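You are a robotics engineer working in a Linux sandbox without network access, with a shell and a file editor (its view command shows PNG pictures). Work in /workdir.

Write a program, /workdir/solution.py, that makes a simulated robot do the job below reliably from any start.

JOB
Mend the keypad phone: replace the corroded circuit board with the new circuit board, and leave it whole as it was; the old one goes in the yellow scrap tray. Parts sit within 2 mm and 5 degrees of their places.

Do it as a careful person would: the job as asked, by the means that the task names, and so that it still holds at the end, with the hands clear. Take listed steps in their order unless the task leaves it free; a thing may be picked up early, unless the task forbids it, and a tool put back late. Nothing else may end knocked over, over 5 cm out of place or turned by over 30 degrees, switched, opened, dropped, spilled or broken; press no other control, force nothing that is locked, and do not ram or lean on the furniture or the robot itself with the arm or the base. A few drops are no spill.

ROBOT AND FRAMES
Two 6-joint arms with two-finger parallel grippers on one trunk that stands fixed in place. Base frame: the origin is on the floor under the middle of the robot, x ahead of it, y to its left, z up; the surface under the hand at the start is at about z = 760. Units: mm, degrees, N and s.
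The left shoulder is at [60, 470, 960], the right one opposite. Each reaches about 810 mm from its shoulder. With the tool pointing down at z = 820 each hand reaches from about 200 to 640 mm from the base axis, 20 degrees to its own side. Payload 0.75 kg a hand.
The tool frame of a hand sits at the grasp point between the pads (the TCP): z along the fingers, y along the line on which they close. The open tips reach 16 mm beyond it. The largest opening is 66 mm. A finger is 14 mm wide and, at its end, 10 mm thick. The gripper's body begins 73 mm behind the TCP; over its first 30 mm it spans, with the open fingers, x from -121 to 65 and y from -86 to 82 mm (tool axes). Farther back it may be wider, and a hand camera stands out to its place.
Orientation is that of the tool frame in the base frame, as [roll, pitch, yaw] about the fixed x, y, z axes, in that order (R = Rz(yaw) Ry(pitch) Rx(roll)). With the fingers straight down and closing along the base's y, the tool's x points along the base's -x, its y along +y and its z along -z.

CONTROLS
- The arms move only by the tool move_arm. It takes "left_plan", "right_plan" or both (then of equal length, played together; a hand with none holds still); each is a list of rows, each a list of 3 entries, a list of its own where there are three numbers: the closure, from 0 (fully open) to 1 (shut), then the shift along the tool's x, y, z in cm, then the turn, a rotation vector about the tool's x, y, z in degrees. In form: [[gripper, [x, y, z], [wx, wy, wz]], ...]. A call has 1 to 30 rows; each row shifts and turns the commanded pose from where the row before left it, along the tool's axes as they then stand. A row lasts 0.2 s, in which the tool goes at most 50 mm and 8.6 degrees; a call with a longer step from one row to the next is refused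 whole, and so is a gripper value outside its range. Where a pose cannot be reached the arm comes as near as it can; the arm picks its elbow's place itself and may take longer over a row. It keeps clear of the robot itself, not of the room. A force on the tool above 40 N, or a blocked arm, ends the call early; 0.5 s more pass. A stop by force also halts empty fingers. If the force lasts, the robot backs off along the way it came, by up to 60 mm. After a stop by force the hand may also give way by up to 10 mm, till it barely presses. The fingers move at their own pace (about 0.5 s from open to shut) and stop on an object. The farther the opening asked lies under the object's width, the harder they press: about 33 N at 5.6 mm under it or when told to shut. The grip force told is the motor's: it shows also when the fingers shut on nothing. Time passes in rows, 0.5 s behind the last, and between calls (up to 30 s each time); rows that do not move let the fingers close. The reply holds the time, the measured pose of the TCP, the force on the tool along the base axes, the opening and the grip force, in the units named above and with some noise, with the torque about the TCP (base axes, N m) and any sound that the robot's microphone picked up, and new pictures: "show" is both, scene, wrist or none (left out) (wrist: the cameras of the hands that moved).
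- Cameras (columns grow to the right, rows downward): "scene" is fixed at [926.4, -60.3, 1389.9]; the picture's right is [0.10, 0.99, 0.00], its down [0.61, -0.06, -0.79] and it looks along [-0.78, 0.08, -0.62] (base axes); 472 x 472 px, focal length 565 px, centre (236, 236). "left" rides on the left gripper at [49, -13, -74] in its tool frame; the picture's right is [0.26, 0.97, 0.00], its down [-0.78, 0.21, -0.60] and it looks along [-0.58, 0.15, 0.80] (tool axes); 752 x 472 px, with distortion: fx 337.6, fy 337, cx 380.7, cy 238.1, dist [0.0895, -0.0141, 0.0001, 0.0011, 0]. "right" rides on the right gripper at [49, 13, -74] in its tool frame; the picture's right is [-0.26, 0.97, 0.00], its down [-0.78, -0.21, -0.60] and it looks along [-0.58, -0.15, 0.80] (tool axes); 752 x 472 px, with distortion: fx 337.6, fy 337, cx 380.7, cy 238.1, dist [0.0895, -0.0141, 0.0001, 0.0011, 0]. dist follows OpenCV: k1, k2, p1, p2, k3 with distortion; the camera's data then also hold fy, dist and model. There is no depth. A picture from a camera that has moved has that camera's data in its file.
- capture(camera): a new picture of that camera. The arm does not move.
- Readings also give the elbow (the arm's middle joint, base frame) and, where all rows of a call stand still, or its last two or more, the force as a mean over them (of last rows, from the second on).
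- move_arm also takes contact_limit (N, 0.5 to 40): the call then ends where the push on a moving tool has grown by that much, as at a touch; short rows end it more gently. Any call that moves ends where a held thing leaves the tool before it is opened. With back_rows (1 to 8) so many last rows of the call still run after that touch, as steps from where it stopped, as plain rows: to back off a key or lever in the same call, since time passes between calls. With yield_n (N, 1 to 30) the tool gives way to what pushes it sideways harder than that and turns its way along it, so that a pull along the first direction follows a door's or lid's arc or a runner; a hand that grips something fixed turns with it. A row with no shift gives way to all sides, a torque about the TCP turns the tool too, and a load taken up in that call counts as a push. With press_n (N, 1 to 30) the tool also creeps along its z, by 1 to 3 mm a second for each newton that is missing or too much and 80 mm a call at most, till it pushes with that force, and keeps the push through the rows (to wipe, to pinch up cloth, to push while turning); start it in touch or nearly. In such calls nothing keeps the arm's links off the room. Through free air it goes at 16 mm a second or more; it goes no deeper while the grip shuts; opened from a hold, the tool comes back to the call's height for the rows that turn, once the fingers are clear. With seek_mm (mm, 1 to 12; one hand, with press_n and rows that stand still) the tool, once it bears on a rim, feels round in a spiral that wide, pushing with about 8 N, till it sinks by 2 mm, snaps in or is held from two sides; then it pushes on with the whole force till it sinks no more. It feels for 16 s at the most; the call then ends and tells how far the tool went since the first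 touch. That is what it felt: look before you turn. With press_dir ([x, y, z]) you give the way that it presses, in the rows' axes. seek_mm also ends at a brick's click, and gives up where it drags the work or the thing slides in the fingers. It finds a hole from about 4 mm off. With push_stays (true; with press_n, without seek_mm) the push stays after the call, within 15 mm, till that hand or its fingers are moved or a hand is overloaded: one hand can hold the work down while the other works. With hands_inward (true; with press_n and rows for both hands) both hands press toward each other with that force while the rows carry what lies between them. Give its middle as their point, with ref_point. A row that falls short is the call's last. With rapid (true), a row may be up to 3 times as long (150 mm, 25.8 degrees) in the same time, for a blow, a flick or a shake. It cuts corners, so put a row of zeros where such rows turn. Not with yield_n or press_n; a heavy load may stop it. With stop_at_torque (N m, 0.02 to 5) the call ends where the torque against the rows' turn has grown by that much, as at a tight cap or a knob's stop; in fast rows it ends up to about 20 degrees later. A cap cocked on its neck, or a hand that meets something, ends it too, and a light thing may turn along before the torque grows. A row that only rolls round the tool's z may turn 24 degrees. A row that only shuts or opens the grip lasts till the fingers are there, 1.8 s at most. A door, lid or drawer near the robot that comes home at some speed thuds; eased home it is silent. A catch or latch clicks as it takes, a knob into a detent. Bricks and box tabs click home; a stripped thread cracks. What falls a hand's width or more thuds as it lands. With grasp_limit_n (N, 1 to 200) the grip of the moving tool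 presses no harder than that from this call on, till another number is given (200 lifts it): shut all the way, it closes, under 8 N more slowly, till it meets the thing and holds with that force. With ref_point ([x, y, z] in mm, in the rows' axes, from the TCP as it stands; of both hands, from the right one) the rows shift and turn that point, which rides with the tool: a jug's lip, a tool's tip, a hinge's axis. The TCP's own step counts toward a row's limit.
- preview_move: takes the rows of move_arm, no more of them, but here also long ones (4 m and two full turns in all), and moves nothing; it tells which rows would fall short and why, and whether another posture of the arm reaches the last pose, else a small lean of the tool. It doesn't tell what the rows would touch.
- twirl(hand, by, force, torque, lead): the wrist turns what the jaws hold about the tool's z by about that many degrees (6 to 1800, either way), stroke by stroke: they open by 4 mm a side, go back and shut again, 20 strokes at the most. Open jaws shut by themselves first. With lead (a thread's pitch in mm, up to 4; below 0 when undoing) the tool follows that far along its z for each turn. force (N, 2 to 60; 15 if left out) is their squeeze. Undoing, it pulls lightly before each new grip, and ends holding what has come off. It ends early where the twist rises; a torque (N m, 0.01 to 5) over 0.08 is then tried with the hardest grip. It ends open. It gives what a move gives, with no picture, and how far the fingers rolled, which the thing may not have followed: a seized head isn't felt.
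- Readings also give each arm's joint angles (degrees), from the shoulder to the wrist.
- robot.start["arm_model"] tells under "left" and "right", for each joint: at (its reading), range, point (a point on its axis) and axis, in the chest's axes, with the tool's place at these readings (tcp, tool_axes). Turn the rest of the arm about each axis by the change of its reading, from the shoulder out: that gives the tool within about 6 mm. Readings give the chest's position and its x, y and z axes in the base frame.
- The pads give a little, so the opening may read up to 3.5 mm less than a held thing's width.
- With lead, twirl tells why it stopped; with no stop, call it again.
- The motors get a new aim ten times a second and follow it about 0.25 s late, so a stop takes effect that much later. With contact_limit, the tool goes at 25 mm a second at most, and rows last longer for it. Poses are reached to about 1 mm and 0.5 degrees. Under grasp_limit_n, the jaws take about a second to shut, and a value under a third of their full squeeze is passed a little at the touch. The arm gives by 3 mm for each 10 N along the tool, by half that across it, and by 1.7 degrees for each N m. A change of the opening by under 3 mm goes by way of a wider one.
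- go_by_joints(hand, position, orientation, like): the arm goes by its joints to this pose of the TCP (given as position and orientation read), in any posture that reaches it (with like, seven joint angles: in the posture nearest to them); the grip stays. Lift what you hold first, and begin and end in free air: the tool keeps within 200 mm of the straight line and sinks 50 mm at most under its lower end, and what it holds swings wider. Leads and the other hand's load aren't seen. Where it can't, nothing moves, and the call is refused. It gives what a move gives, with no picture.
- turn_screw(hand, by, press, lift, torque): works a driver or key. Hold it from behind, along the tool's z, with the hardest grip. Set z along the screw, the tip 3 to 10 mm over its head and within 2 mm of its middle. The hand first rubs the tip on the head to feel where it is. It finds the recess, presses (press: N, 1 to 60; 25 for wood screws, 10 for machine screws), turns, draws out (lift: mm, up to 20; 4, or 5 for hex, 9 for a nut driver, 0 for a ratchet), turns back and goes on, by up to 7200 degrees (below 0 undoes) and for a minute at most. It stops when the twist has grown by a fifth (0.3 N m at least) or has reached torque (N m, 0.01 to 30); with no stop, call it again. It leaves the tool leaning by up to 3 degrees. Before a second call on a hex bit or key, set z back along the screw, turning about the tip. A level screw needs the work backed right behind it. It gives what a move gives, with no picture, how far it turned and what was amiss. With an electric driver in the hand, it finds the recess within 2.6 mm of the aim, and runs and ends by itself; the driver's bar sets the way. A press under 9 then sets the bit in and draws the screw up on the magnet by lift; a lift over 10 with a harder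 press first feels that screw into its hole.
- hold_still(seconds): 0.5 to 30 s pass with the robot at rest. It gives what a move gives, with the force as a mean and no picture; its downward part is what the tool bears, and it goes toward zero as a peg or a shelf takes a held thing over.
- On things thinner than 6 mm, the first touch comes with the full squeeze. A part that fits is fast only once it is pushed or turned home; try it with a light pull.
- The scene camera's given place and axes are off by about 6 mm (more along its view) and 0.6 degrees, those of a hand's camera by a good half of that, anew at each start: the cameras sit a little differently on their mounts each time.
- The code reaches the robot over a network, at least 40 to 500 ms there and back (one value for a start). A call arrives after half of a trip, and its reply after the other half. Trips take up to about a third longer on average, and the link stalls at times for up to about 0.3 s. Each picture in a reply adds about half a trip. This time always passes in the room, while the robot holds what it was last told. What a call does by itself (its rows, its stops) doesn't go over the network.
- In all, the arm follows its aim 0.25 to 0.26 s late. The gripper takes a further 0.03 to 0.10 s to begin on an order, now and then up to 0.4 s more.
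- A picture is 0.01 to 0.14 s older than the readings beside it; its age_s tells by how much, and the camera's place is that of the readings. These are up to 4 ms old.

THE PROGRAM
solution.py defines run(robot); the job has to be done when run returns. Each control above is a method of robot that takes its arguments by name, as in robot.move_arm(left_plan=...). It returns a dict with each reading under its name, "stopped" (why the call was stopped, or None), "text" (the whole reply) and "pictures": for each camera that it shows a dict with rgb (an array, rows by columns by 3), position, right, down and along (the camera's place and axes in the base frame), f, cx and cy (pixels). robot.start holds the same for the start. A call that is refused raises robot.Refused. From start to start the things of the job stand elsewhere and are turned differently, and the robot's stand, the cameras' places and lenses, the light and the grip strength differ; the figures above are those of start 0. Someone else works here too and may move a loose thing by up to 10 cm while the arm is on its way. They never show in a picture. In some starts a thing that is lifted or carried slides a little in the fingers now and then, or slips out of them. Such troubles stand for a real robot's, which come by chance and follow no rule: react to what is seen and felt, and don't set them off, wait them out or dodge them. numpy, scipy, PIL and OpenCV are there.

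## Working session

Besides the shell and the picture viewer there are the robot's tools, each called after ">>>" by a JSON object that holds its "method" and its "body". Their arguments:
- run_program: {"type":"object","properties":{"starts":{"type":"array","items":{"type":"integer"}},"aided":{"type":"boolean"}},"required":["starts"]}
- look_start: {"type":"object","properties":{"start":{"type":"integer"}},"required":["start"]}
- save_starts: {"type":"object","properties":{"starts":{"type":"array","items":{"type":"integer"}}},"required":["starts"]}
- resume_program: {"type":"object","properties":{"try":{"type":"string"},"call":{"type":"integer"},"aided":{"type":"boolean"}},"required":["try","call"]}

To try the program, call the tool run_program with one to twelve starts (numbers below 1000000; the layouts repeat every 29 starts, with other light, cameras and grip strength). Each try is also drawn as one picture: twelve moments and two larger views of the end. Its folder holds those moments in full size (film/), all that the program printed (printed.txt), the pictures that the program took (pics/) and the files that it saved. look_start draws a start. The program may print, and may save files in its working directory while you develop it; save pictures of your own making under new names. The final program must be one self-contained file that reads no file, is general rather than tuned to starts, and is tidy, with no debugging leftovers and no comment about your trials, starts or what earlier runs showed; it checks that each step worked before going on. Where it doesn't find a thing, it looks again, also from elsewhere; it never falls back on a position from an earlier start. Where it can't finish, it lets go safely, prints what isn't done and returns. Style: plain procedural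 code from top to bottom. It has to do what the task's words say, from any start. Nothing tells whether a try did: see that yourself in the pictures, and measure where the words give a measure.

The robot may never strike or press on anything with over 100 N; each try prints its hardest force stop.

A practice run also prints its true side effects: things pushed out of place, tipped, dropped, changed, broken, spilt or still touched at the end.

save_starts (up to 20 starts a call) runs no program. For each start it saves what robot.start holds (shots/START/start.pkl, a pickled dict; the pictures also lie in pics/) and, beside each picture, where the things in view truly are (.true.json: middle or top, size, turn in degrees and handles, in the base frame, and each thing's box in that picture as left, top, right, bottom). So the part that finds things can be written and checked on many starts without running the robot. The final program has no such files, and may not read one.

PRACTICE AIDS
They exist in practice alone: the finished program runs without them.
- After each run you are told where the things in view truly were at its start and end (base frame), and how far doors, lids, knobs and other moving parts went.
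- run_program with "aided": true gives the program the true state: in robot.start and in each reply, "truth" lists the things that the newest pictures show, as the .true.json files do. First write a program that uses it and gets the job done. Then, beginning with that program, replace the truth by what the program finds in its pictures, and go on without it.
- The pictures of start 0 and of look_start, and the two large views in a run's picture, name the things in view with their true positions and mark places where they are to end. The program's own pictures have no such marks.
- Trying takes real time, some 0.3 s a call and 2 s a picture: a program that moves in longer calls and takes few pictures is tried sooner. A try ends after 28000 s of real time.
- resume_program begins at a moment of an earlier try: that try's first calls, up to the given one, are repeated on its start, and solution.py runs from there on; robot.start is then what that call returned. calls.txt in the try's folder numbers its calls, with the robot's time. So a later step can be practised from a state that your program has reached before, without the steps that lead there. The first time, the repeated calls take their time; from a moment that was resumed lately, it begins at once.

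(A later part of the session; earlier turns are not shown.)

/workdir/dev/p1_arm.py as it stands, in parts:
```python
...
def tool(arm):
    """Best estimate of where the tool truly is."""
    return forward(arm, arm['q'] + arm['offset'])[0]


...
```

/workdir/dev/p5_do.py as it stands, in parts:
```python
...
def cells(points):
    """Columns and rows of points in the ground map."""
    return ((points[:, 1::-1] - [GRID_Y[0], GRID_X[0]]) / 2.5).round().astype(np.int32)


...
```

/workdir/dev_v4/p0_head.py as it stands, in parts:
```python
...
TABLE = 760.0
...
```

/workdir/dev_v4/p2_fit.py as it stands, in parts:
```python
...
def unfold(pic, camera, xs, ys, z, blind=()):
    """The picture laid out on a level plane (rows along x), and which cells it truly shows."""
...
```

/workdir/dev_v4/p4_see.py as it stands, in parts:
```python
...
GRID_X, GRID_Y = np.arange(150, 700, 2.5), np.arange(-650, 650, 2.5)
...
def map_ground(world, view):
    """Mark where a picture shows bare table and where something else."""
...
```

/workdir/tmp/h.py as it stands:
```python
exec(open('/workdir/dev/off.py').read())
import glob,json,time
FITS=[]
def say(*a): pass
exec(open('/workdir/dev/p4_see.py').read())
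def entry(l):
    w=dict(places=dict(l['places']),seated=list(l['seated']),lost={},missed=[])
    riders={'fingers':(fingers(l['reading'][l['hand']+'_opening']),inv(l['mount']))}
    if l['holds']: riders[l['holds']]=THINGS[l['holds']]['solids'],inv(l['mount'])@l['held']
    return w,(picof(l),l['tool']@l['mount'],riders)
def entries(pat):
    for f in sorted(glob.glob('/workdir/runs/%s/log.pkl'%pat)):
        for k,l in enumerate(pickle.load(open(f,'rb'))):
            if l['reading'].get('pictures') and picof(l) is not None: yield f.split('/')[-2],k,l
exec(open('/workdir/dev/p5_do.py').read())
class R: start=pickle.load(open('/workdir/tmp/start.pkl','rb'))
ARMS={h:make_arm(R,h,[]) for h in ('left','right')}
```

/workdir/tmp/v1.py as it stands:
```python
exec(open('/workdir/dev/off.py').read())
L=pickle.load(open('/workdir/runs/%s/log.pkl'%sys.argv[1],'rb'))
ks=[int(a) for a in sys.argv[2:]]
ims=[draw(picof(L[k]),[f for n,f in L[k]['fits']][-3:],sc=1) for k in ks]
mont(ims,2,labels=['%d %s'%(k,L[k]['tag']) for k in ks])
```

>>> {"method": "run_program", "body": {"starts": [61,62,63,64,65,66,67,68,69,70,71,72]}}

```text
start 61: the program ran to its end; ended at 574 s after 162 calls; force stops 0; side effects: none; picture: runs/038_start61/film.png
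truly, at the start (base frame, mm): new circuit board middle [366.0, 192.0, 772.0], turned 136.0 degrees; inner frame middle [350.0, 50.0, 792.0], turned -90.0 degrees; blue back cover middle [350.0, 50.0, 798.0], turned -90.0 degrees; yellow scrap tray top [350.0, -115.0, 764.0], turned -90.0 degrees; board rest middle [409.0, 217.0, 765.0], turned -91.0 degrees; yellow scrap tray middle [350.0, -115.0, 771.0], turned -90.0 degrees; keypad phone holder middle [350.0, 50.0, 774.0], turned -90.0 degrees; charging plug middle [423.0, -280.0, 763.0], turned -90.0 degrees; spare battery middle [565.0, -75.0, 763.0], turned -90.0 degrees; spare battery middle [565.0, -140.0, 763.0], turned -90.0 degrees; spare battery middle [565.0, -10.0, 763.0], turned -90.0 degrees; phone with a flat battery middle [550.0, -210.0, 764.0], turned 90.0 degrees; charging cable middle [391.0, -363.0, 763.0]; rubber band middle [734.0, 245.0, 761.0]; finger cot box middle [690.0, 394.0, 778.0], turned -61.0 degrees
truly, at the end (base frame, mm): inner frame middle [350.0, 50.0, 792.0], turned -90.0 degrees; blue back cover middle [350.0, 50.0, 798.0], turned -90.0 degrees; corroded circuit board middle [347.0, -118.0, 767.0], turned -89.0 degrees; yellow scrap tray top [350.0, -115.0, 764.0], turned -90.0 degrees; charging cable middle [391.0, -363.0, 763.0]; charging plug middle [423.0, -280.0, 763.0], turned -90.0 degrees; board rest middle [409.0, 217.0, 765.0], turned -91.0 degrees; yellow scrap tray middle [350.0, -115.0, 771.0], turned -90.0 degrees; bench charger middle [490.0, -510.0, 777.0], turned -90.0 degrees; phone with a flat battery middle [550.0, -210.0, 764.0], turned 90.0 degrees; keypad phone holder middle [350.0, 50.0, 774.0], turned -90.0 degrees; warming plate key middle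 [610.0, -440.0, 788.0], slid to -0.0 (shut 0.0, open 2.0); spare battery middle [565.0, -140.0, 763.0], turned -90.0 degrees; screen warming plate middle [680.0, -370.0, 797.0], turned -90.0 degrees
truly, parts that move: warming plate key slides from 0 (shut) to 2 (open) mm: -0 at the start, -0 to -0 on the way, -0 at the end; short tweezers leg turns from 0 (shut) to 3 (open) degrees: -0 at the start, -0 to -0 on the way, -0 at the end
The phone is mended and the old board is in the tray.

start 62: the program ran to its end; ended at 582 s after 171 calls; force stops 0; side effects: none; picture: runs/038_start62/film.png
truly, at the start (base frame, mm): new circuit board middle [444.0, 224.0, 769.0], turned -42.0 degrees; inner frame middle [350.0, 50.0, 792.0], turned -90.0 degrees; blue back cover middle [350.0, 50.0, 798.0], turned -90.0 degrees; yellow scrap tray top [350.0, -115.0, 764.0], turned -90.0 degrees; board rest middle [443.0, 170.0, 765.0], turned -110.0 degrees; yellow scrap tray middle [350.0, -115.0, 771.0], turned -90.0 degrees; keypad phone holder middle [350.0, 50.0, 774.0], turned -90.0 degrees; charging plug middle [423.0, -280.0, 763.0], turned -90.0 degrees; spare battery middle [565.0, -140.0, 763.0], turned -90.0 degrees; phone with a flat battery middle [550.0, -210.0, 764.0], turned 90.0 degrees; spare battery middle [565.0, -75.0, 763.0], turned -90.0 degrees; charging cable middle [391.0, -363.0, 763.0]; spare battery middle [565.0, -10.0, 763.0], turned -90.0 degrees
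truly, at the end (base frame, mm): inner frame middle [350.0, 49.0, 792.0], turned -90.0 degrees; blue back cover middle [350.0, 49.0, 798.0], turned -90.0 degrees; corroded circuit board middle [350.0, -114.0, 767.0], turned -90.0 degrees; yellow scrap tray top [350.0, -115.0, 764.0], turned -90.0 degrees; charging cable middle [391.0, -363.0, 763.0]; charging plug middle [423.0, -280.0, 763.0], turned -90.0 degrees; yellow scrap tray middle [350.0, -115.0, 771.0], turned -90.0 degrees; board rest middle [444.0, 170.0, 765.0], turned -110.0 degrees; bench charger middle [490.0, -510.0, 777.0], turned -90.0 degrees; keypad phone holder middle [350.0, 49.0, 774.0], turned -90.0 degrees; phone with a flat battery middle [550.0, -210.0, 764.0], turned 90.0 degrees; warming plate key middle [610.0, -440.0, 788.0], slid to -0.0 (shut 0.0, open 2.0); spare battery middle [565.0, -140.0, 763.0], turned -90.0 degrees
truly, parts that move: warming plate key slides from 0 (shut) to 2 (open) mm: -0 at the start, -0 to -0 on the way, -0 at the end; short tweezers leg turns from 0 (shut) to 3 (open) degrees: -0 at the start, -0 to -0 on the way, -0 at the end
The phone is mended and the old board is in the tray.

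start 63: the program ran to its end; ended at 560 s after 173 calls; force stops 0; side effects: none; picture: runs/038_start63/film.png
truly, at the start (base frame, mm): new circuit board middle [472.0, 174.0, 768.0], turned 139.0 degrees; inner frame middle [450.0, -50.0, 792.0], turned -90.0 degrees; blue back cover middle [450.0, -50.0, 798.0], turned -90.0 degrees; yellow scrap tray top [450.0, -215.0, 764.0], turned -90.0 degrees; board rest middle [425.0, 102.0, 765.0], turned -73.0 degrees; yellow scrap tray middle [450.0, -215.0, 771.0], turned -90.0 degrees; keypad phone holder middle [450.0, -50.0, 774.0], turned -90.0 degrees; charging plug middle [523.0, -380.0, 763.0], turned -90.0 degrees; charging cable middle [491.0, -463.0, 763.0]; phone with a flat battery middle [650.0, -310.0, 764.0], turned 90.0 degrees; spare battery middle [665.0, -240.0, 763.0], turned -90.0 degrees; spare battery middle [665.0, -175.0, 763.0], turned -90.0 degrees; spare battery middle [665.0, -110.0, 763.0], turned -90.0 degrees
truly, at the end (base frame, mm): new circuit board middle [450.0, -50.0, 789.0], turned -90.0 degrees; inner frame middle [450.0, -50.0, 792.0], turned -90.0 degrees; blue back cover middle [450.0, -50.0, 798.0], turned -90.0 degrees; corroded circuit board middle [451.0, -214.0, 767.0], turned -90.0 degrees; yellow scrap tray top [450.0, -215.0, 764.0], turned -90.0 degrees; yellow scrap tray middle [450.0, -215.0, 771.0], turned -90.0 degrees; charging plug middle [523.0, -380.0, 763.0], turned -90.0 degrees; charging cable middle [491.0, -463.0, 763.0]; board rest middle [425.0, 102.0, 765.0], turned -73.0 degrees; keypad phone holder middle [450.0, -50.0, 774.0], turned -90.0 degrees; phone with a flat battery middle [650.0, -310.0, 764.0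], turned 90.0 degrees
truly, parts that move: warming plate key slides from 0 (shut) to 2 (open) mm: -0 at the start, -0 to -0 on the way, -0 at the end
The phone is mended and the old board is in the tray.

start 64: the program ran to its end; ended at 699 s after 190 calls; force stops 0; side effects: none; picture: runs/038_start64/film.png
truly, at the start (base frame, mm): new circuit board middle [532.0, 204.0, 763.0], turned -91.0 degrees; inner frame middle [450.0, -50.0, 792.0], turned -90.0 degrees; blue back cover middle [450.0, -50.0, 798.0], turned -90.0 degrees; yellow scrap tray top [450.0, -215.0, 764.0], turned -90.0 degrees; board rest middle [450.0, 95.0, 765.0], turned -90.0 degrees; yellow scrap tray middle [450.0, -215.0, 771.0], turned -90.0 degrees; keypad phone holder middle [450.0, -50.0, 774.0], turned -90.0 degrees
truly, at the end (base frame, mm): new circuit board middle [450.0, -51.0, 789.0], turned -90.0 degrees; inner frame middle [450.0, -51.0, 792.0], turned -90.0 degrees; blue back cover middle [450.0, -51.0, 798.0], turned -90.0 degrees; corroded circuit board middle [451.0, -214.0, 767.0], turned -90.0 degrees; yellow scrap tray top [450.0, -217.0, 764.0], turned -90.0 degrees; yellow scrap tray middle [450.0, -217.0, 771.0], turned -90.0 degrees; charging plug middle [516.0, -372.0, 763.0], turned -97.0 degrees; charging cable middle [489.0, -456.0, 763.0]; board rest middle [450.0, 95.0, 765.0], turned -90.0 degrees; keypad phone holder middle [450.0, -51.0, 774.0], turned -90.0 degrees; phone with a flat battery middle [650.0, -310.0, 764.0], turned 90.0 degrees
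truly, parts that move: warming plate key slides from 0 (shut) to 2 (open) mm: -0 at the start, -0 to -0 on the way, -0 at the end
the right hand was stopped: stopped in row 6 (right hand): the held thing left the tool; the commanded pose is now the measured one
The phone is mended and the old board is in the tray.

start 65: the program ran to its end; ended at 538 s after 156 calls; force stops 0; side effects: none; picture: runs/038_start65/film.png
truly, at the start (base frame, mm): new circuit board middle [344.0, 179.0, 765.0], turned 91.0 degrees; inner frame middle [350.0, 50.0, 792.0], turned -90.0 degrees; blue back cover middle [350.0, 50.0, 798.0], turned -90.0 degrees; yellow scrap tray top [350.0, -115.0, 764.0], turned -90.0 degrees; yellow scrap tray middle [350.0, -115.0, 771.0], turned -90.0 degrees; charging plug middle [423.0, -280.0, 763.0], turned -90.0 degrees; phone with a flat battery middle [550.0, -210.0, 764.0], turned 90.0 degrees; spare battery middle [565.0, -140.0, 763.0], turned -90.0 degrees; spare battery middle [565.0, -75.0, 763.0], turned -90.0 degrees; keypad phone holder middle [350.0, 50.0, 774.0], turned -90.0 degrees; charging cable middle [391.0, -363.0, 763.0]; board rest middle [436.0, 218.0, 765.0], turned -98.0 degrees; spare battery middle [565.0, -10.0, 763.0], turned -90.0 degrees; screen warming plate middle [680.0, -370.0, 797.0], turned -90.0 degrees; warming plate key middle [610.0, -440.0, 788.0], slid to -0.0 (shut 0.0, open 2.0); bench charger middle [490.0, -510.0, 777.0], turned -90.0 degrees
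truly, at the end (base frame, mm): inner frame middle [350.0, 49.0, 792.0], turned -90.0 degrees; blue back cover middle [350.0, 49.0, 798.0], turned -90.0 degrees; corroded circuit board middle [349.0, -113.0, 767.0], turned -89.0 degrees; yellow scrap tray top [351.0, -111.0, 764.0], turned -90.0 degrees; charging cable middle [391.0, -363.0, 763.0]; charging plug middle [423.0, -280.0, 763.0], turned -90.0 degrees; board rest middle [436.0, 218.0, 765.0], turned -98.0 degrees; yellow scrap tray middle [351.0, -111.0, 771.0], turned -90.0 degrees; bench charger middle [490.0, -510.0, 777.0], turned -90.0 degrees; keypad phone holder middle [350.0, 49.0, 774.0], turned -90.0 degrees; phone with a flat battery middle [550.0, -210.0, 764.0], turned 90.0 degrees; warming plate key middle [610.0, -440.0, 788.0], slid to -0.0 (shut 0.0, open 2.0); spare battery middle [565.0, -140.0, 763.0], turned -90.0 degrees; screen warming plate middle [680.0, -370.0, 797.0], turned -90.0 degrees
truly, parts that move: warming plate key slides from 0 (shut) to 2 (open) mm: -0 at the start, -0 to -0 on the way, -0 at the end; short tweezers leg turns from 0 (shut) to 3 (open) degrees: -0 at the start, -0 to -0 on the way, -0 at the end
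The phone is mended and the old board is in the tray.

start 66: the program ran to its end; ended at 634 s after 179 calls; force stops 0; side effects: none; picture: runs/038_start66/film.png
truly, at the start (base frame, mm): new circuit board middle [358.0, 192.0, 770.0], turned 53.0 degrees; inner frame middle [350.0, 50.0, 792.0], turned -90.0 degrees; blue back cover middle [350.0, 50.0, 798.0], turned -90.0 degrees; yellow scrap tray top [350.0, -115.0, 764.0], turned -90.0 degrees; yellow scrap tray middle [350.0, -115.0, 771.0], turned -90.0 degrees; board rest middle [424.0, 179.0, 765.0], turned -65.0 degrees; keypad phone holder middle [350.0, 50.0, 774.0], turned -90.0 degrees; charging plug middle [423.0, -280.0, 763.0], turned -90.0 degrees; spare battery middle [565.0, -75.0, 763.0], turned -90.0 degrees; spare battery middle [565.0, -10.0, 763.0], turned -90.0 degrees; spare battery middle [565.0, -140.0, 763.0], turned -90.0 degrees; phone with a flat battery middle [550.0, -210.0, 764.0], turned 90.0 degrees; charging cable middle [391.0, -363.0, 763.0]; finger cot box middle [690.0, 394.0, 778.0], turned -61.0 degrees; rubber band middle [734.0, 245.0, 761.0]; spare parts box middle [690.0, 508.0, 793.0], turned -90.0 degrees
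truly, at the end (base frame, mm): inner frame middle [350.0, 49.0, 792.0], turned -90.0 degrees; blue back cover middle [350.0, 49.0, 798.0], turned -90.0 degrees; corroded circuit board middle [354.0, -111.0, 767.0], turned -90.0 degrees; yellow scrap tray top [350.0, -115.0, 764.0], turned -90.0 degrees; charging cable middle [391.0, -363.0, 763.0]; charging plug middle [423.0, -280.0, 763.0], turned -90.0 degrees; board rest middle [424.0, 179.0, 765.0], turned -65.0 degrees; yellow scrap tray middle [350.0, -115.0, 771.0], turned -90.0 degrees; bench charger middle [490.0, -510.0, 777.0], turned -90.0 degrees; keypad phone holder middle [350.0, 49.0, 774.0], turned -90.0 degrees; phone with a flat battery middle [550.0, -210.0, 764.0], turned 90.0 degrees; warming plate key middle [610.0, -440.0, 788.0], slid to -0.0 (shut 0.0, open 2.0); spare battery middle [565.0, -140.0, 763.0], turned -90.0 degrees
truly, parts that move: warming plate key slides from 0 (shut) to 2 (open) mm: -0 at the start, -0 to -0 on the way, -0 at the end; short tweezers leg turns from 0 (shut) to 3 (open) degrees: -0 at the start, -0 to -0 on the way, -0 at the end; long tweezers leg turns from 0 (shut) to 3 (open) degrees: -0 at the start, -0 to -0 on the way, -0 at the end
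The phone is mended and the old board is in the tray.

start 67: the program ran to its end; ended at 603 s after 177 calls; force stops 0; side effects: none; picture: runs/038_start67/film.png
truly, at the start (base frame, mm): new circuit board middle [375.0, 188.0, 763.0], turned 92.0 degrees; inner frame middle [450.0, -50.0, 792.0], turned -90.0 degrees; blue back cover middle [450.0, -50.0, 798.0], turned -90.0 degrees; yellow scrap tray top [450.0, -215.0, 764.0], turned -90.0 degrees; board rest middle [450.0, 95.0, 765.0], turned -90.0 degrees; keypad phone holder middle [450.0, -50.0, 774.0], turned -90.0 degrees; yellow scrap tray middle [450.0, -215.0, 771.0], turned -90.0 degrees
truly, at the end (base frame, mm): new circuit board middle [450.0, -50.0, 789.0], turned -90.0 degrees; inner frame middle [450.0, -50.0, 792.0], turned -90.0 degrees; blue back cover middle [450.0, -50.0, 798.0], turned -90.0 degrees; corroded circuit board middle [449.0, -211.0, 767.0], turned -90.0 degrees; yellow scrap tray top [450.0, -215.0, 764.0], turned -90.0 degrees; yellow scrap tray middle [450.0, -215.0, 771.0], turned -90.0 degrees; charging plug middle [523.0, -380.0, 763.0], turned -90.0 degrees; charging cable middle [491.0, -463.0, 763.0]; board rest middle [450.0, 95.0, 765.0], turned -90.0 degrees; keypad phone holder middle [450.0, -50.0, 774.0], turned -90.0 degrees; phone with a flat battery middle [650.0, -310.0, 764.0], turned 90.0 degrees
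truly, parts that move: warming plate key slides from 0 (shut) to 2 (open) mm: -0 at the start, -0 to -0 on the way, -0 at the end
The phone is mended and the old board is in the tray.

start 68: the program ran to its end; ended at 557 s after 185 calls; force stops 0; side effects: none; picture: runs/038_start68/film.png
truly, at the start (base frame, mm): new circuit board middle [375.0, 186.0, 767.0], turned -149.0 degrees; inner frame middle [350.0, 50.0, 792.0], turned -90.0 degrees; blue back cover middle [350.0, 50.0, 798.0], turned -90.0 degrees; yellow scrap tray top [350.0, -115.0, 764.0], turned -90.0 degrees; yellow scrap tray middle [350.0, -115.0, 771.0], turned -90.0 degrees; keypad phone holder middle [350.0, 50.0, 774.0], turned -90.0 degrees; board rest middle [440.0, 202.0, 765.0], turned -102.0 degrees; charging plug middle [423.0, -280.0, 763.0], turned -90.0 degrees; spare battery middle [565.0, -75.0, 763.0], turned -90.0 degrees; spare battery middle [565.0, -140.0, 763.0], turned -90.0 degrees; spare battery middle [565.0, -10.0, 763.0], turned -90.0 degrees; phone with a flat battery middle [550.0, -210.0, 764.0], turned 90.0 degrees; charging cable middle [391.0, -363.0, 763.0]
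truly, at the end (base frame, mm): inner frame middle [350.0, 48.0, 792.0], turned -90.0 degrees; blue back cover middle [350.0, 48.0, 798.0], turned -90.0 degrees; corroded circuit board middle [349.0, -111.0, 767.0], turned -90.0 degrees; yellow scrap tray top [350.0, -113.0, 764.0], turned -90.0 degrees; charging cable middle [391.0, -363.0, 763.0]; charging plug middle [423.0, -280.0, 763.0], turned -90.0 degrees; board rest middle [440.0, 202.0, 765.0], turned -102.0 degrees; yellow scrap tray middle [350.0, -113.0, 771.0], turned -90.0 degrees; bench charger middle [490.0, -510.0, 777.0], turned -90.0 degrees; phone with a flat battery middle [550.0, -210.0, 764.0], turned 90.0 degrees; keypad phone holder middle [350.0, 48.0, 774.0], turned -90.0 degrees; warming plate key middle [610.0, -440.0, 788.0], slid to -0.0 (shut 0.0, open 2.0); spare battery middle [565.0, -140.0, 763.0], turned -90.0 degrees; screen warming plate middle [680.0, -370.0, 797.0], turned -90.0 degrees
truly, parts that move: warming plate key slides from 0 (shut) to 2 (open) mm: -0 at the start, -0 to -0 on the way, -0 at the end
The phone is mended and the old board is in the tray.

start 69: the program ran to its end; ended at 616 s after 194 calls; force stops 0; side effects: none; picture: runs/038_start69/film.png
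truly, at the start (base frame, mm): new circuit board middle [490.0, 194.0, 769.0], turned -80.0 degrees; inner frame middle [450.0, 50.0, 792.0], turned -90.0 degrees; blue back cover middle [450.0, 50.0, 798.0], turned -90.0 degrees; yellow scrap tray top [450.0, -115.0, 764.0], turned -90.0 degrees; yellow scrap tray middle [450.0, -115.0, 771.0], turned -90.0 degrees; keypad phone holder middle [450.0, 50.0, 774.0], turned -90.0 degrees; charging plug middle [523.0, -280.0, 763.0], turned -90.0 degrees; charging cable middle [491.0, -363.0, 763.0]; spare battery middle [665.0, -75.0, 763.0], turned -90.0 degrees; spare battery middle [665.0, -140.0, 763.0], turned -90.0 degrees; phone with a flat battery middle [650.0, -210.0, 764.0], turned 90.0 degrees; spare battery middle [665.0, -10.0, 763.0], turned -90.0 degrees; board rest middle [570.0, 224.0, 765.0], turned -60.0 degrees
truly, at the end (base frame, mm): inner frame middle [450.0, 50.0, 792.0], turned -90.0 degrees; blue back cover middle [450.0, 50.0, 798.0], turned -90.0 degrees; corroded circuit board middle [451.0, -111.0, 767.0], turned -89.0 degrees; yellow scrap tray top [450.0, -115.0, 764.0], turned -90.0 degrees; charging cable middle [491.0, -363.0, 763.0]; charging plug middle [523.0, -280.0, 763.0], turned -90.0 degrees; yellow scrap tray middle [450.0, -115.0, 771.0], turned -90.0 degrees; board rest middle [570.0, 224.0, 765.0], turned -60.0 degrees; keypad phone holder middle [450.0, 50.0, 774.0], turned -90.0 degrees; bench charger middle [590.0, -510.0, 777.0], turned -90.0 degrees
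the left hand was stopped: stopped in row 4 (left hand): the held thing left the tool; the commanded pose is now the measured one
The phone is mended and the old board is in the tray.

start 70: the program ran to its end; ended at 577 s after 174 calls; force stops 0; side effects: none; picture: runs/038_start70/film.png
truly, at the start (base frame, mm): new circuit board middle [398.0, 184.0, 772.0], turned -126.0 degrees; inner frame middle [350.0, 50.0, 792.0], turned -90.0 degrees; blue back cover middle [350.0, 50.0, 798.0], turned -90.0 degrees; yellow scrap tray top [350.0, -115.0, 764.0], turned -90.0 degrees; yellow scrap tray middle [350.0, -115.0, 771.0], turned -90.0 degrees; keypad phone holder middle [350.0, 50.0, 774.0], turned -90.0 degrees; board rest middle [354.0, 213.0, 765.0], turned -108.0 degrees; charging plug middle [423.0, -280.0, 763.0], turned -90.0 degrees; spare battery middle [565.0, -75.0, 763.0], turned -90.0 degrees; spare battery middle [565.0, -10.0, 763.0], turned -90.0 degrees; spare battery middle [565.0, -140.0, 763.0], turned -90.0 degrees; phone with a flat battery middle [550.0, -210.0, 764.0], turned 90.0 degrees; charging cable middle [391.0, -363.0, 763.0]
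truly, at the end (base frame, mm): inner frame middle [350.0, 48.0, 792.0], turned -90.0 degrees; blue back cover middle [350.0, 48.0, 798.0], turned -90.0 degrees; corroded circuit board middle [350.0, -115.0, 767.0], turned -90.0 degrees; yellow scrap tray top [350.0, -115.0, 764.0], turned -90.0 degrees; charging cable middle [391.0, -363.0, 763.0]; board rest middle [354.0, 213.0, 765.0], turned -108.0 degrees; charging plug middle [423.0, -280.0, 763.0], turned -90.0 degrees; yellow scrap tray middle [350.0, -115.0, 771.0], turned -90.0 degrees; bench charger middle [490.0, -510.0, 777.0], turned -90.0 degrees; keypad phone holder middle [350.0, 48.0, 774.0], turned -90.0 degrees; phone with a flat battery middle [550.0, -210.0, 764.0], turned 90.0 degrees; warming plate key middle [610.0, -440.0, 788.0], slid to -0.0 (shut 0.0, open 2.0); spare battery middle [565.0, -140.0, 763.0], turned -90.0 degrees
truly, parts that move: warming plate key slides from 0 (shut) to 2 (open) mm: -0 at the start, -0 to -0 on the way, -0 at the end; short tweezers leg turns from 0 (shut) to 3 (open) degrees: -0 at the start, -0 to -0 on the way, -0 at the end; long tweezers leg turns from 0 (shut) to 3 (open) degrees: -0 at the start, -0 to -0 on the way, -0 at the end
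The phone is mended and the old board is in the tray.

start 71: the program ran to its end; ended at 670 s after 174 calls; force stops 0; side effects: none; picture: runs/038_start71/film.png
truly, at the start (base frame, mm): new circuit board middle [460.0, 101.0, 774.0], turned -98.0 degrees; inner frame middle [350.0, 0.0, 792.0], turned -90.0 degrees; blue back cover middle [350.0, 0.0, 798.0], turned -90.0 degrees; yellow scrap tray top [350.0, -165.0, 764.0], turned -90.0 degrees; yellow scrap tray middle [350.0, -165.0, 771.0], turned -90.0 degrees; keypad phone holder middle [350.0, 0.0, 774.0], turned -90.0 degrees; board rest middle [430.0, 106.0, 765.0], turned -87.0 degrees; charging plug middle [423.0, -330.0, 763.0], turned -90.0 degrees; spare battery middle [565.0, -125.0, 763.0], turned -90.0 degrees; spare battery middle [565.0, -190.0, 763.0], turned -90.0 degrees; phone with a flat battery middle [550.0, -260.0, 764.0], turned 90.0 degrees; spare battery middle [565.0, -60.0, 763.0], turned -90.0 degrees; charging cable middle [391.0, -413.0, 763.0]
truly, at the end (base frame, mm): new circuit board middle [350.0, 1.0, 789.0], turned -90.0 degrees; inner frame middle [350.0, 1.0, 792.0], turned -90.0 degrees; blue back cover middle [350.0, 1.0, 798.0], turned -90.0 degrees; corroded circuit board middle [349.0, -163.0, 767.0], turned -90.0 degrees; yellow scrap tray top [350.0, -165.0, 764.0], turned -90.0 degrees; charging cable middle [391.0, -413.0, 763.0]; charging plug middle [423.0, -330.0, 763.0], turned -90.0 degrees; yellow scrap tray middle [350.0, -165.0, 771.0], turned -90.0 degrees; board rest middle [430.0, 106.0, 765.0], turned -87.0 degrees; phone with a flat battery middle [550.0, -260.0, 764.0], turned 90.0 degrees; bench charger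 middle [490.0, -560.0, 777.0], turned -90.0 degrees; spare battery middle [565.0, -190.0, 763.0], turned -90.0 degrees; keypad phone holder middle [350.0, 1.0, 774.0], turned -90.0 degrees; warming plate key middle [610.0, -490.0, 788.0], slid to -0.0 (shut 0.0, open 2.0); spare battery middle [565.0, -125.0, 763.0], turned -90.0 degrees
truly, parts that move: warming plate key slides from 0 (shut) to 2 (open) mm: -0 at the start, -0 to -0 on the way, -0 at the end
the right hand was stopped: stopped in row 13 (right hand): the held thing left the tool; the commanded pose is now the measured one
The phone is mended and the old board is in the tray.

start 72: the program ran to its end; ended at 589 s after 177 calls; force stops 0; side effects: none; picture: runs/038_start72/film.png
truly, at the start (base frame, mm): new circuit board middle [374.0, 153.0, 763.0], turned -62.0 degrees; inner frame middle [450.0, -50.0, 792.0], turned -90.0 degrees; blue back cover middle [450.0, -50.0, 798.0], turned -90.0 degrees; yellow scrap tray top [450.0, -215.0, 764.0], turned -90.0 degrees; board rest middle [450.0, 95.0, 765.0], turned -90.0 degrees; keypad phone holder middle [450.0, -50.0, 774.0], turned -90.0 degrees; yellow scrap tray middle [450.0, -215.0, 771.0], turned -90.0 degrees
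truly, at the end (base frame, mm): new circuit board middle [450.0, -50.0, 789.0], turned -90.0 degrees; inner frame middle [450.0, -50.0, 792.0], turned -90.0 degrees; blue back cover middle [450.0, -50.0, 798.0], turned -90.0 degrees; corroded circuit board middle [450.0, -217.0, 767.0], turned -89.0 degrees; yellow scrap tray top [450.0, -215.0, 764.0], turned -90.0 degrees; yellow scrap tray middle [450.0, -215.0, 771.0], turned -90.0 degrees; charging plug middle [523.0, -380.0, 763.0], turned -90.0 degrees; charging cable middle [491.0, -463.0, 763.0]; board rest middle [450.0, 95.0, 765.0], turned -90.0 degrees; keypad phone holder middle [450.0, -50.0, 774.0], turned -90.0 degrees; phone with a flat battery middle [650.0, -310.0, 764.0], turned 90.0 degrees
truly, parts that move: warming plate key slides from 0 (shut) to 2 (open) mm: -0 at the start, -0 to -0 on the way, -0 at the end
The phone is mended and the old board is in the tray.
```

```bash
cd /workdir; cat > tmp/snd.sh <<'EOF'
for d in /workdir/runs/$1_start*; do echo -n "$(basename $d): "; grep -E "heard|PLAN|!!!|slid" $d/trace.txt | sed -E 's/PLAN (.)[a-z]* ?(board)? (.)[a-z]* (.).*(direct|table).*/\1\3\4/; s/ *heard: //; s/ [0-9]+$//; s/.*left the tool.*/SLIP/; s/.*slid.*/SLIDE/; s/!!! The phone is mended.*/OK/; s/!!! (.*)/[\1]/' | tr '\n' ' '; grep check $d/trace.txt | tail -1 | sed -E 's/.*cover ([0-9.]+ \[.*)/\1/'; done | cut -c1-330
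EOF
sh tmp/snd.sh 038; grep -n "spot\|PLAN\|!!!\|find\|lower" runs/038_start64/trace.txt | cut -c1-150
```

```text
038_start61: cal pop bal fal pop otr nsl fsl snap bsl csl snap OK 0.3 [0.1 0.1 0.6 0.5]
038_start62: cal pop pop bal fal otr nsl fsl snap bsl csl csl snap OK 1.5 [ 1.3  1.  -0.4 -0. ]
038_start63: car pop, pop bar far otr nsl nsr fsr snap bsr csr snap OK 0.2 [0.3 0.1 0.5 0.6]
038_start64: car pop bar far SLIP far pop otr nsl nsl nsr fsr snap bsr csr snap OK 0.2 [0.2 0.  0.4 0.6]
038_start65: cal pop bal fal pop otr nsl fsl snap bsl csl snap OK 0.4 [0.5 0.2 0.6 0.9]
038_start66: cal pop bal fal pop otr nsl nsl nsl nsl fsl snap bsl csl snap OK 0.7 [0.2 0.4 1.9 1.6]
038_start67: car pop bar far pop otr nsl nsr fsr snap bsr csr snap OK 0.2 [0.2 0.1 0.  0.2]
038_start68: cal pop bal fal pop otl otr nsl fsl snap bsl bsl csl snap OK 0.6 [0.5 0.3 0.7 0.9]
038_start69: cal pop bal fal pop otl otr nsl fsl snap bsl SLIP bsl csl snap OK 0.2 [0.1 0.2 0.6 0.5]
038_start70: cal pop bal fal pop otl otr nsl fsl snap bsl csl snap OK 0.6 [0.6 0.5 1.  1.1]
038_start71: car pop bar far pop otr nsl fsr snap bsr SLIP bsr csr snap OK 0.1 [0.2 0.  0.3 0.4]
038_start72: car pop bar far pop otr nsl nsr fsr snap bsr csr snap OK 0.2 [ 0.3 -0.  -0.   0.3]
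3:find holder False  hol m1.25 0.97/0.93 [442.3 -38.5 767.6   0.1   0.6   0. ]
4:find tray False  tra m1.15 0.95/0.71 [ 440.4 -205.   759.7   -0.5    1.7   -0.6]
5:find new board False  new m1.20 0.94/0.88 [528.  216.  775.3  -0.5   0.4  -0.7]
6:PLAN cover aside right 0 0 table 6.0 short 0.0
17:spot [ 412.5 -307.5] 0.0
22: 13  117 r lower  [ 0.7  1.9  3.2  0.1 -0.4  0.1] F [-2.  0.  0.] o 52.2 stopped in row 10   
24:PLAN battery aside right 0 0 table 5.2 short 0.0
31:spot [ 435.  -387.5] 0.0
37: 26  178 r lower  [ 1.8  0.8  5.8  0.6 -0.5  0.2] F [ 1. -1.  4.] o 38.6 stopped in row 8 (  
38: 27  180 r lower  [ 2.  -3.   3.8  0.3 -0.4  0. ] F [ 0. -2.  2.] o 38.6 stopped in row 4 (  
40:PLAN frame aside right 0 0 table 5.4 short 0.0
46:!!! the right hand was stopped: stopped in row 6 (right hand): the held thing left the tool; the commanded pose is now the measured one
48:find frame [435.3 -42.5]  fra m1.11 0.91/0.72 [435.9 -41.8 781.9   3.3   2.6   0.8]
51:PLAN frame aside right -18 0 table 5.7 short 0.0
59:spot [ 435. -525.] -14.999999999999998
66: 49  295 r lower  [ 0.4  0.6  2.8  0.5 -0.1 -0.1] F [-2. -1.  4.] o 50.9 stopped in row 10   
68:PLAN old board tray right -12 0 direct 1.6 short 0.0
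81: 63  340 r lower  [-0.2  1.3  3.1  0.2 -0.5  0.2] F [1. 2. 3.] o 40.8 stopped in row 15   
83:PLAN new board seat left -12 0 table 5.4 short 0.0
88:PLAN new board seat left -12 0 table 4.4 short 0.0
96:spot [320.  15.] 90.0
101: 80  449 l lower  [-0.6 -2.   0.2 -0.2  0.4  0.2] F [-2.  2.  1.] o 40.3 stopped in row 9 (  
103:PLAN new board seat right -20 0 direct 1.3 short 0.0
122:PLAN frame seat right -18 0 direct 0.0 short 0.0
145:PLAN battery seat right 0 0 direct 0.0 short 0.0
165:PLAN cover seat right -18 0 direct 0.0 short 0.0
185:!!! The phone is mended and the old board is in the tray.
```

```bash
cd /workdir; sed -n 24,68p runs/038_start64/trace.txt | cut -c1-170; echo; tail -32 runs/038_start62/trace.txt | cut -c1-170; echo; tail -9 runs/038_start66/trace.txt | cut -c1-170; python tmp/v1.py 038_start64 28 48 50 125
```

```text
PLAN battery aside right 0 0 table 5.2 short 0.0
 15  135 r survey [ 378.3 -400.  1000.2   -0.2    0.1   12.4] F [0. 1. 0.] o 64.4   
 16  146 r look   [-18.9   1.6  81.4  -0.7  -0.1   0. ] F [-2. -3.  0.] o 49.9   hol 0.96/0.86 battery moved 0 slope 0.0
 17  150 r take24 [-1.1  0.3 19.7  0.   0.1  0.1] F [2. 3. 0.] o 49.9   hol 0.97/0.88 
 18  153 r take0  [-0.5 -0.2  0.  -0.2  0.2 -0.1] F [-1. -1.  0.] o 49.9   hol 0.95/0.89 
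 19  155 r grip   [418.4 -42.6 813.5   0.    0.3   0. ] F [1. 1. 0.] o 38.6   
 20  158 r lift   [418.3 -42.7 828.8  -0.2   0.4   0.2] F [-1. -2. -1.] o 38.6   bat 0.87/0.83 [-0.6 -0.2  0.6 -0.3  0.4 -0.2]
spot [ 435.  -387.5] 0.0
 21  162 r carry  [ 0.   0.  -1.8  0.   0.1 -0.1] F [ 3.  4. -1.] o 38.6   bat 0.91/0.87 [-0.5 -0.1 20.  -0.3  0.3 -0.2]
 22  165 r carry  [-0.5  0.4 -0.1  0.   0.1 -0.3] F [-1.  0. -2.] o 38.6   bat 0.91/0.88 [-0.5 -0.1 19.9 -0.4  0.3 -0.2]
 23  167 r carry  [ 0.  -1.1  0.6  0.   0.4  0. ] F [-1.  0. -1.] o 38.6   bat 0.91/0.84 [-0.5 -0.1 20.  -0.4  0.2 -0.2]
 24  170 r carry  [-1.5 -1.2  2.2 -0.1  0.4 -0.2] F [-2.  0. -1.] o 38.6   bat 0.90/0.85 [-0.5 -0.1 19.9 -0.3  0.2 -0.2]
 25  175 r carry  [ 0.   1.   2.2  0.7 -0.2  0. ] F [ 0.  0. -1.] o 38.6   bat 0.86/0.85 [-0.5 -0.2 19.9 -0.5  0.2 -0.4]
 26  178 r lower  [ 1.8  0.8  5.8  0.6 -0.5  0.2] F [ 1. -1.  4.] o 38.6 stopped in row 8 (  
 27  180 r lower  [ 2.  -3.   3.8  0.3 -0.4  0. ] F [ 0. -2.  2.] o 38.6 stopped in row 4 (  
 28  186 r look   [-27.5   8.   61.1  -2.3  -1.4  -2.6] F [-1.  0. -1.] o 50.0   bat 0.83/0.84 battery moved 10 slope 2.9
PLAN frame aside right 0 0 table 5.4 short 0.0
 29  198 r survey [ 377.9 -520.8 1000.1    0.2   -0.3   -9.2] F [ 0.  1. -1.] o 65.8   
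 30  211 r look   [-33.7  -1.1  82.1  -0.8  -0.3  -0.3] F [-2. -3.  0.] o 62.9   hol 0.97/0.85 frame moved 0 slope 0.0
 31  214 r take23 [-0.9 -1.9 21.2 -0.2  0.1  0.1] F [-3. -2. -1.] o 62.9   hol 0.95/0.85 
 32  217 r take0  [ 0.3 -1.2 -1.3 -0.1  0.3  0.1] F [-3. -2.  0.] o 62.9   hol 0.96/0.85 
 33  219 r grip   [436.7 -43.  807.4   0.1   0.1   0. ] F [-3. -3.  0.] o 50.9   
!!! the right hand was stopped: stopped in row 6 (right hand): the held thing left the tool; the commanded pose is now the measured one
 34  228 r survey [397.6 -85.7 997.6  -0.2   0.5  48.5] F [-1. -1. -2.] o 66.1   
find frame [435.3 -42.5]  fra m1.11 0.91/0.72 [435.9 -41.8 781.9   3.3   2.6   0.8]
 35  236 r look   [-32.2   4.1  53.   -0.2  -0.7   1.2] F [-1.  0.  0.] o 63.1   fra 0.73/0.67 frame moved 6 slope 0.6
 36  236 r check  [-0.1  0.1  0.1  0.   0.2  0. ] F [-1.  0.  0.] o 63.1   hol 0.92/0.87 frame 0.1 [-0.2 -0.2  0.3  0.3]
PLAN frame aside right -18 0 table 5.7 short 0.0
 37  249 r survey [ 377.4 -503.2  997.9    0.9   -0.1   -5.9] F [ 1.  0. -1.] o 66.0   
 38  261 r look   [-33.2  -0.8  84.6  -0.1  -1.1  -0.3] F [-2. -2.  0.] o 62.8   fra 0.95/0.83 frame moved 1 slope 0.9
 39  264 r take23 [-1.   0.9 20.6 -0.2  0.9  0.3] F [2. 3. 0.] o 62.8   fra 0.94/0.83 
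 40  266 r take0  [ 0.6 -0.3  0.1  0.   0.2  0. ] F [1. 0. 0.] o 62.8   fra 0.94/0.84 
    heard: pop 268
 41  268 r grip   [418.  -42.5 807.   -0.3   0.3   0.1] F [1. 1. 0.] o 50.9   
 42  271 r lift   [417.4 -43.2 819.3  -0.4   0.5   0.1] F [ 0.  0. -1.] o 50.9   fra 0.93/0.84 [ 0.6 -0.2  0.1 -0.2  0.1 -0. ]
spot [ 435. -525.] -14.999999999999998
 43  276 r carry  [-0.3  0.3  2.1 -0.2  0.4  0. ] F [-3. -2.  0.] o 50.9   fra 0.87/0.79 [-17.6  -0.2  20.    0.2  -0.2  -0. ]
 44  278 r carry  [-1.6 -1.6  2.4  0.3 -0.2 -0.3] F [ 1.  0. -1.] o 50.9   fra 0.93/0.89 [-17.4  -0.1  19.9   0.    0.3   0.1]
 45  281 r carry  [-1.3 -0.3  0.9  0.1  0.4  0.2] F [2. 2. 0.] o 50.9   fra 0.88/0.78 [-17.4  -0.1  20.    0.1   0.3  -0.3]
 46  284 r carry  [-1.8 -1.4  1.4 -0.3  0.3 -0.6] F [ 1.  1. -1.] o 50.9   fra 0.79/0.78 [-17.7  -0.2  20.5   0.4   0.7   0.3]
 47  287 r carry  [-1.2  0.6  1.8  0.3  0.7  0.5] F [ 1.  1. -1.] o 50.9   fra 0.90/0.81 [-17.3  -0.2  19.8   0.2   0.5  -0.1]
 48  292 r carry  [ 0.1  2.1  3.6  0.8 -0.1  0.2] F [0. 0. 0.] o 50.9   fra 0.88/0.87 [-17.5  -0.2  20.    0.1   0.3  -0.1]
 49  295 r lower  [ 0.4  0.6  2.8  0.5 -0.1 -0.1] F [-2. -1.  4.] o 50.9 stopped in row 10   
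 50  302 r look   [-34.8   0.9  54.9  -0.5  -0.3  -0.2] F [ 2.  0. -1.] o 63.0   fra 0.94/0.90 frame moved 1 slope 0.6
PLAN old board tray right -12 0 direct 1.6 short 0.0

112  493 l carry  [ 3.1  2.  -1.8  0.4 -0.5  0.1] F [-2.  1. -1.] o 52.3   cov 0.82/0.92 [-17.2  -0.   19.3   0.1  -0.4  -0. ]
113  498 l carry  [ 0.7 -2.  -1.5 -0.1 -0.9 -0.4] F [ 0.  1. -1.] o 52.3   cov 0.85/0.88 [-16.   -0.   19.2   0.4   0.1   0.1]
114  500 l seat8  [ 2.3 -1.4  8.8 -0.3 -0.3  0.1] F [ 0. -1. -1.] o 52.3   hol 0.83/0.79 cov 0.90/0.91 hol 0.90/0.87 
115  503 l seat3  [ 1.5 -0.6  3.9 -0.2 -0.2 -0.1] F [0. 0. 0.] o 52.3   cov 0.91/0.91 hol 0.90/0.86 
116  505 l seat3  [ 1.3 -0.5  4.  -0.1 -0.2 -0.1] F [-1.  2. -1.] o 52.3   cov 0.91/0.91 hol 0.90/0.86 
117  507 l seat3  [ 1.2 -0.7  4.  -0.1 -0.2 -0.1] F [0. 1. 0.] o 52.3   cov 0.84/0.91 hol 0.90/0.87 
118  510 l seat3  [ 1.2 -0.6  4.  -0.1 -0.2 -0.1] F [1. 0. 0.] o 52.3   cov 0.91/0.91 hol 0.90/0.88 
119  512 l seat3  [ 1.4 -0.9  3.6 -0.3 -0.2 -0.1] F [ 1.  0. -1.] o 52.3   cov 0.91/0.92 hol 0.90/0.91 
120  514 l seat3  [ 1.1 -0.7  3.3 -0.2 -0.2 -0.1] F [ 1. -1.  1.] o 52.3   cov 0.91/0.91 hol 0.88/0.90 
121  516 l seat3  [0.2 0.3 2.  0.1 0.1 0.1] F [-1. -1. -1.] o 52.3   cov 0.79/0.92 hol 0.89/0.89 
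122  522 l look   [-32.8  -2.4  55.6   0.1   0.5   0.2] F [ 1. -2. -1.] o 64.2   cov 0.89/0.93 cover moved 2 slope 0.8
123  522 l check  [-1.4 -0.1  1.6 -0.3 -0.7  0.1] F [ 1. -2. -1.] o 64.2   hol 0.88/0.92 cover 1.4 [2.5 2.2 0.7 1. ]
PLAN cover seat left -18 0 direct 0.0 short 0.0
124  525 l look   [-34.6   0.3  86.1   0.4   0.8   0.1] F [-1.  1. -2.] o 64.2   cov 0.92/0.93 cover moved 1 slope 0.7
125  528 l take24 [-1.7 -1.5 25.1 -0.1 -0.5 -0.1] F [ 1.  0. -1.] o 64.2   cov 0.86/0.93 
126  531 l take0  [-0.6  0.4  0.2 -0.1  0.1  0. ] F [-2.  3.  0.] o 64.2   cov 0.85/0.83 
127  532 l grip   [322.9  47.  815.2  -0.5  -0.3   0.1] F [0. 0. 0.] o 52.2   
128  535 l lift   [323.3  47.9 828.   -0.2  -0.2   0.1] F [-1.  0. -2.] o 52.2   cov 0.91/0.91 [-0.6  0.1  0.3 -0.2  0.2  0.1]
129  537 l carry  [ 1.7 -0.1  0.9  0.  -0.1 -0.1] F [ 1. -1.  0.] o 52.2   cov 0.86/0.89 [-18.5   0.1  19.9  -0.2   0.1   0.1]
130  540 l seat8  [ 1.6  0.4  9.2 -0.3 -0.2  0.4] F [-1.  1. -1.] o 52.2   hol 0.84/0.73 cov 0.91/0.91 hol 0.85/0.87 
131  543 l seat3  [ 0.4 -0.5  3.7 -0.1 -0.1  0.2] F [-1.  0.  0.] o 52.2   cov 0.91/0.91 hol 0.87/0.89 
132  545 l seat3  [ 0.7 -0.2  3.7  0.1  0.3  0.2] F [-1.  2.  0.] o 52.2   cov 0.87/0.91 hol 0.86/0.90 
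133  547 l seat3  [ 0.9 -0.6  2.6  0.   0.   0.2] F [ 1. -3. -1.] o 52.2   cov 0.88/0.89 hol 0.88/0.90 
134  549 l seat3  [ 0.6 -0.4  2.5  0.   0.  -0.1] F [ 2. -2.  0.] o 52.2   cov 0.84/0.91 hol 0.90/0.89 
135  555 l look   [-33.7  -2.5  55.8   0.3   0.8   0. ] F [ 3. -2.  0.] o 64.1   cov 0.88/0.93 cover moved 2 slope 0.8
136  555 l check  [ 0.1 -0.2  1.2  0.1  0.  -0.2] F [ 3. -2.  0.] o 64.1   hol 0.85/0.92 cover 0.3 [1.2 1.3 1.2 1.2]
    heard: snap 562
137  562 l press  [ 0.8 -0.6 -1.5 -0.5 -0.2 -0.2] F [-1.  1.  2.] o 26.5 stopped in row 11   
138  566 l look   [-32.2  -1.6  55.6   0.1   0.4   0. ] F [ 2. -3.  0.] o 64.5   cov 0.89/0.93 cover moved 2 slope 0.7
139  566 l check  [-1.4 -0.2  0.5 -0.4 -0.6 -0.2] F [ 2. -3.  0.] o 64.5   hol 0.92/0.92 cover 1.5 [ 1.3  1.  -0.4 -0. ]
140  575 r look   [-33.8  -1.3  49.3  -0.8   0.3  -0.3] F [ 1.  1. -1.] o 47.6   old 0.92/0.81 tra 0.92/0.51 old 0.92/0.81 old board moved 1 slope 0.7
!!! The phone is mended and the old board is in the tray.

141  602 l seat3  [ 0.4 -0.5  2.6  0.1  0.   0. ] F [ 0. -2.  0.] o 52.6   cov 0.93/0.87 hol 0.90/0.79 
142  608 l look   [-34.7   0.7  54.6   0.1  -0.3  -0.2] F [0. 0. 0.] o 64.2   cov 0.91/0.89 cover moved 2 slope 0.3
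143  608 l check  [ 0.  -0.4  1.6  0.1  0.3  0.1] F [0. 0. 0.] o 64.2   hol 0.93/0.87 cover 0.4 [1.2 1.4 2.  1.9]
    heard: snap 614
144  614 l press  [-1.4 -1.5 -0.5 -0.2  0.   0. ] F [-1.  2.  4.] o 26.4 stopped in row 8 (  
145  618 l look   [-35.7  -0.5  57.3  -0.2  -0.7  -0.1] F [-1.  0. -1.] o 64.0   cov 0.89/0.87 cover moved 0 slope 0.5
146  618 l check  [-0.5 -0.4  1.   0.2  0.7  0.3] F [-1.  0. -1.] o 64.0   hol 0.94/0.86 cover 0.7 [0.2 0.4 1.9 1.6]
147  626 r look   [-36.7  -2.1  51.2  -0.8   0.1   0.1] F [-1.  0.  0.] o 47.9   old 0.92/0.75 tra 0.85/0.56 old 0.92/0.75 old board moved 1 slope 0.4
!!! The phone is mended and the old board is in the tray.
```

View /workdir/tmp/a.png

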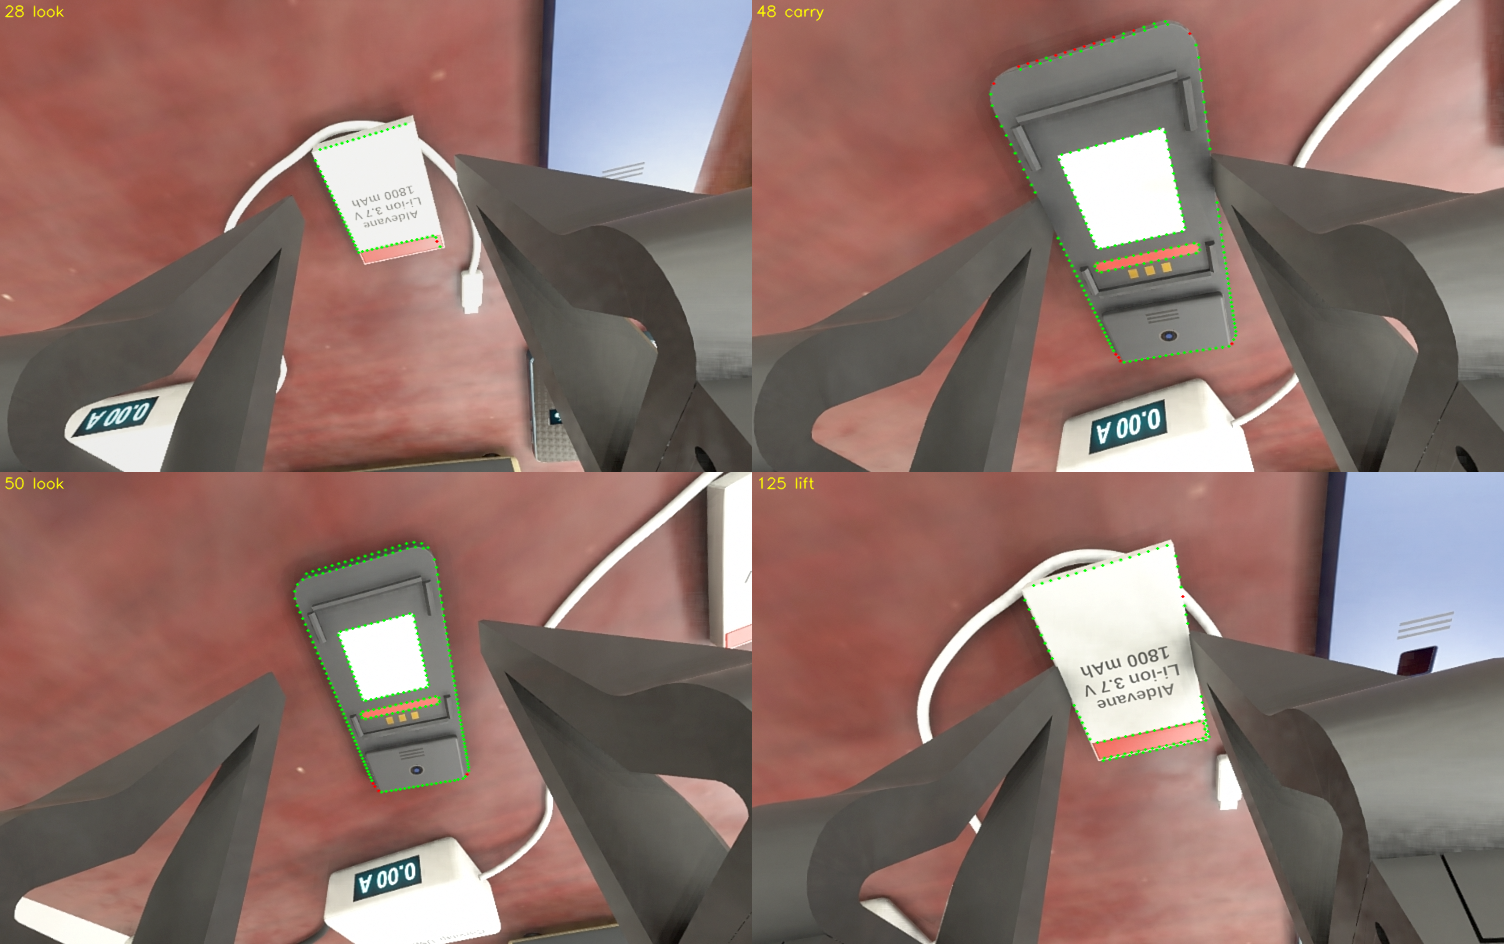

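```bash
cd /workdir; cat tmp/g1.py; cat > tmp/g2.py <<'EOF'
exec(open('/workdir/tmp/h.py').read())
ims=[]
for run,k,l in entries(sys.argv[1]):
    if l['tag']!='survey' or k not in [int(a) for a in sys.argv[2:]]: continue
    w,view=entry(l); w['ground']=np.zeros((len(GRID_X),len(GRID_Y)),int)
    map_ground(w,view)
    image,known=unfold(view[0],view[1],GRID_X,GRID_Y,TABLE,view[2].values())
    c=cells(view[1][None,:3,3])[0]
    a=image[:,:,::-1].astype(np.uint8); b=np.dstack([w['ground']*120]*3).astype(np.uint8)
    s=slice(max(c[0]-130,0),max(c[0]-130,0)+260)
    ims.append(cv2.resize(np.hstack([a[::-1,s][:,::-1],b[::-1,s][:,::-1]]),None,fx=3,fy=3,interpolation=cv2.INTER_NEAREST))
cv2.imwrite('/workdir/tmp/a.png',np.vstack(ims))
EOF
python tmp/g2.py 038_start64 15 29
```

```text
exec(open('/workdir/dev/off.py').read())
ims=[]
for f in sys.argv[1:]:
    L=pickle.load(open(f+'/log.pkl','rb'))
    l=[l for l in L if 'ground' in l][-1]; g=l['ground']
    im=np.array([[90,90,90],[255,255,255],[0,0,160]],np.uint8)[g]
    X,Y=np.meshgrid(np.arange(150,700,2.5),np.arange(-650,650,2.5),indexing='ij')
    for s in (470,-470): im[np.abs(np.hypot(X-60,Y-s)-585)<1.3]=(0,160,0)
    im[(X%100==0)&(Y%10==0)]=(200,100,0); im[(Y%100==0)&(X%10==0)]=(200,100,0)
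    for n,p in L[-1]['places'].items():
        o=corners(n,p); cv2.polylines(im,[((o[:,1::-1]-[-650,150])/2.5).round().astype(np.int32)],True,(255,0,255))
    ims.append(im[::-1,::-1].copy())
mont(ims,1,scale=2,labels=sys.argv[1:])
```

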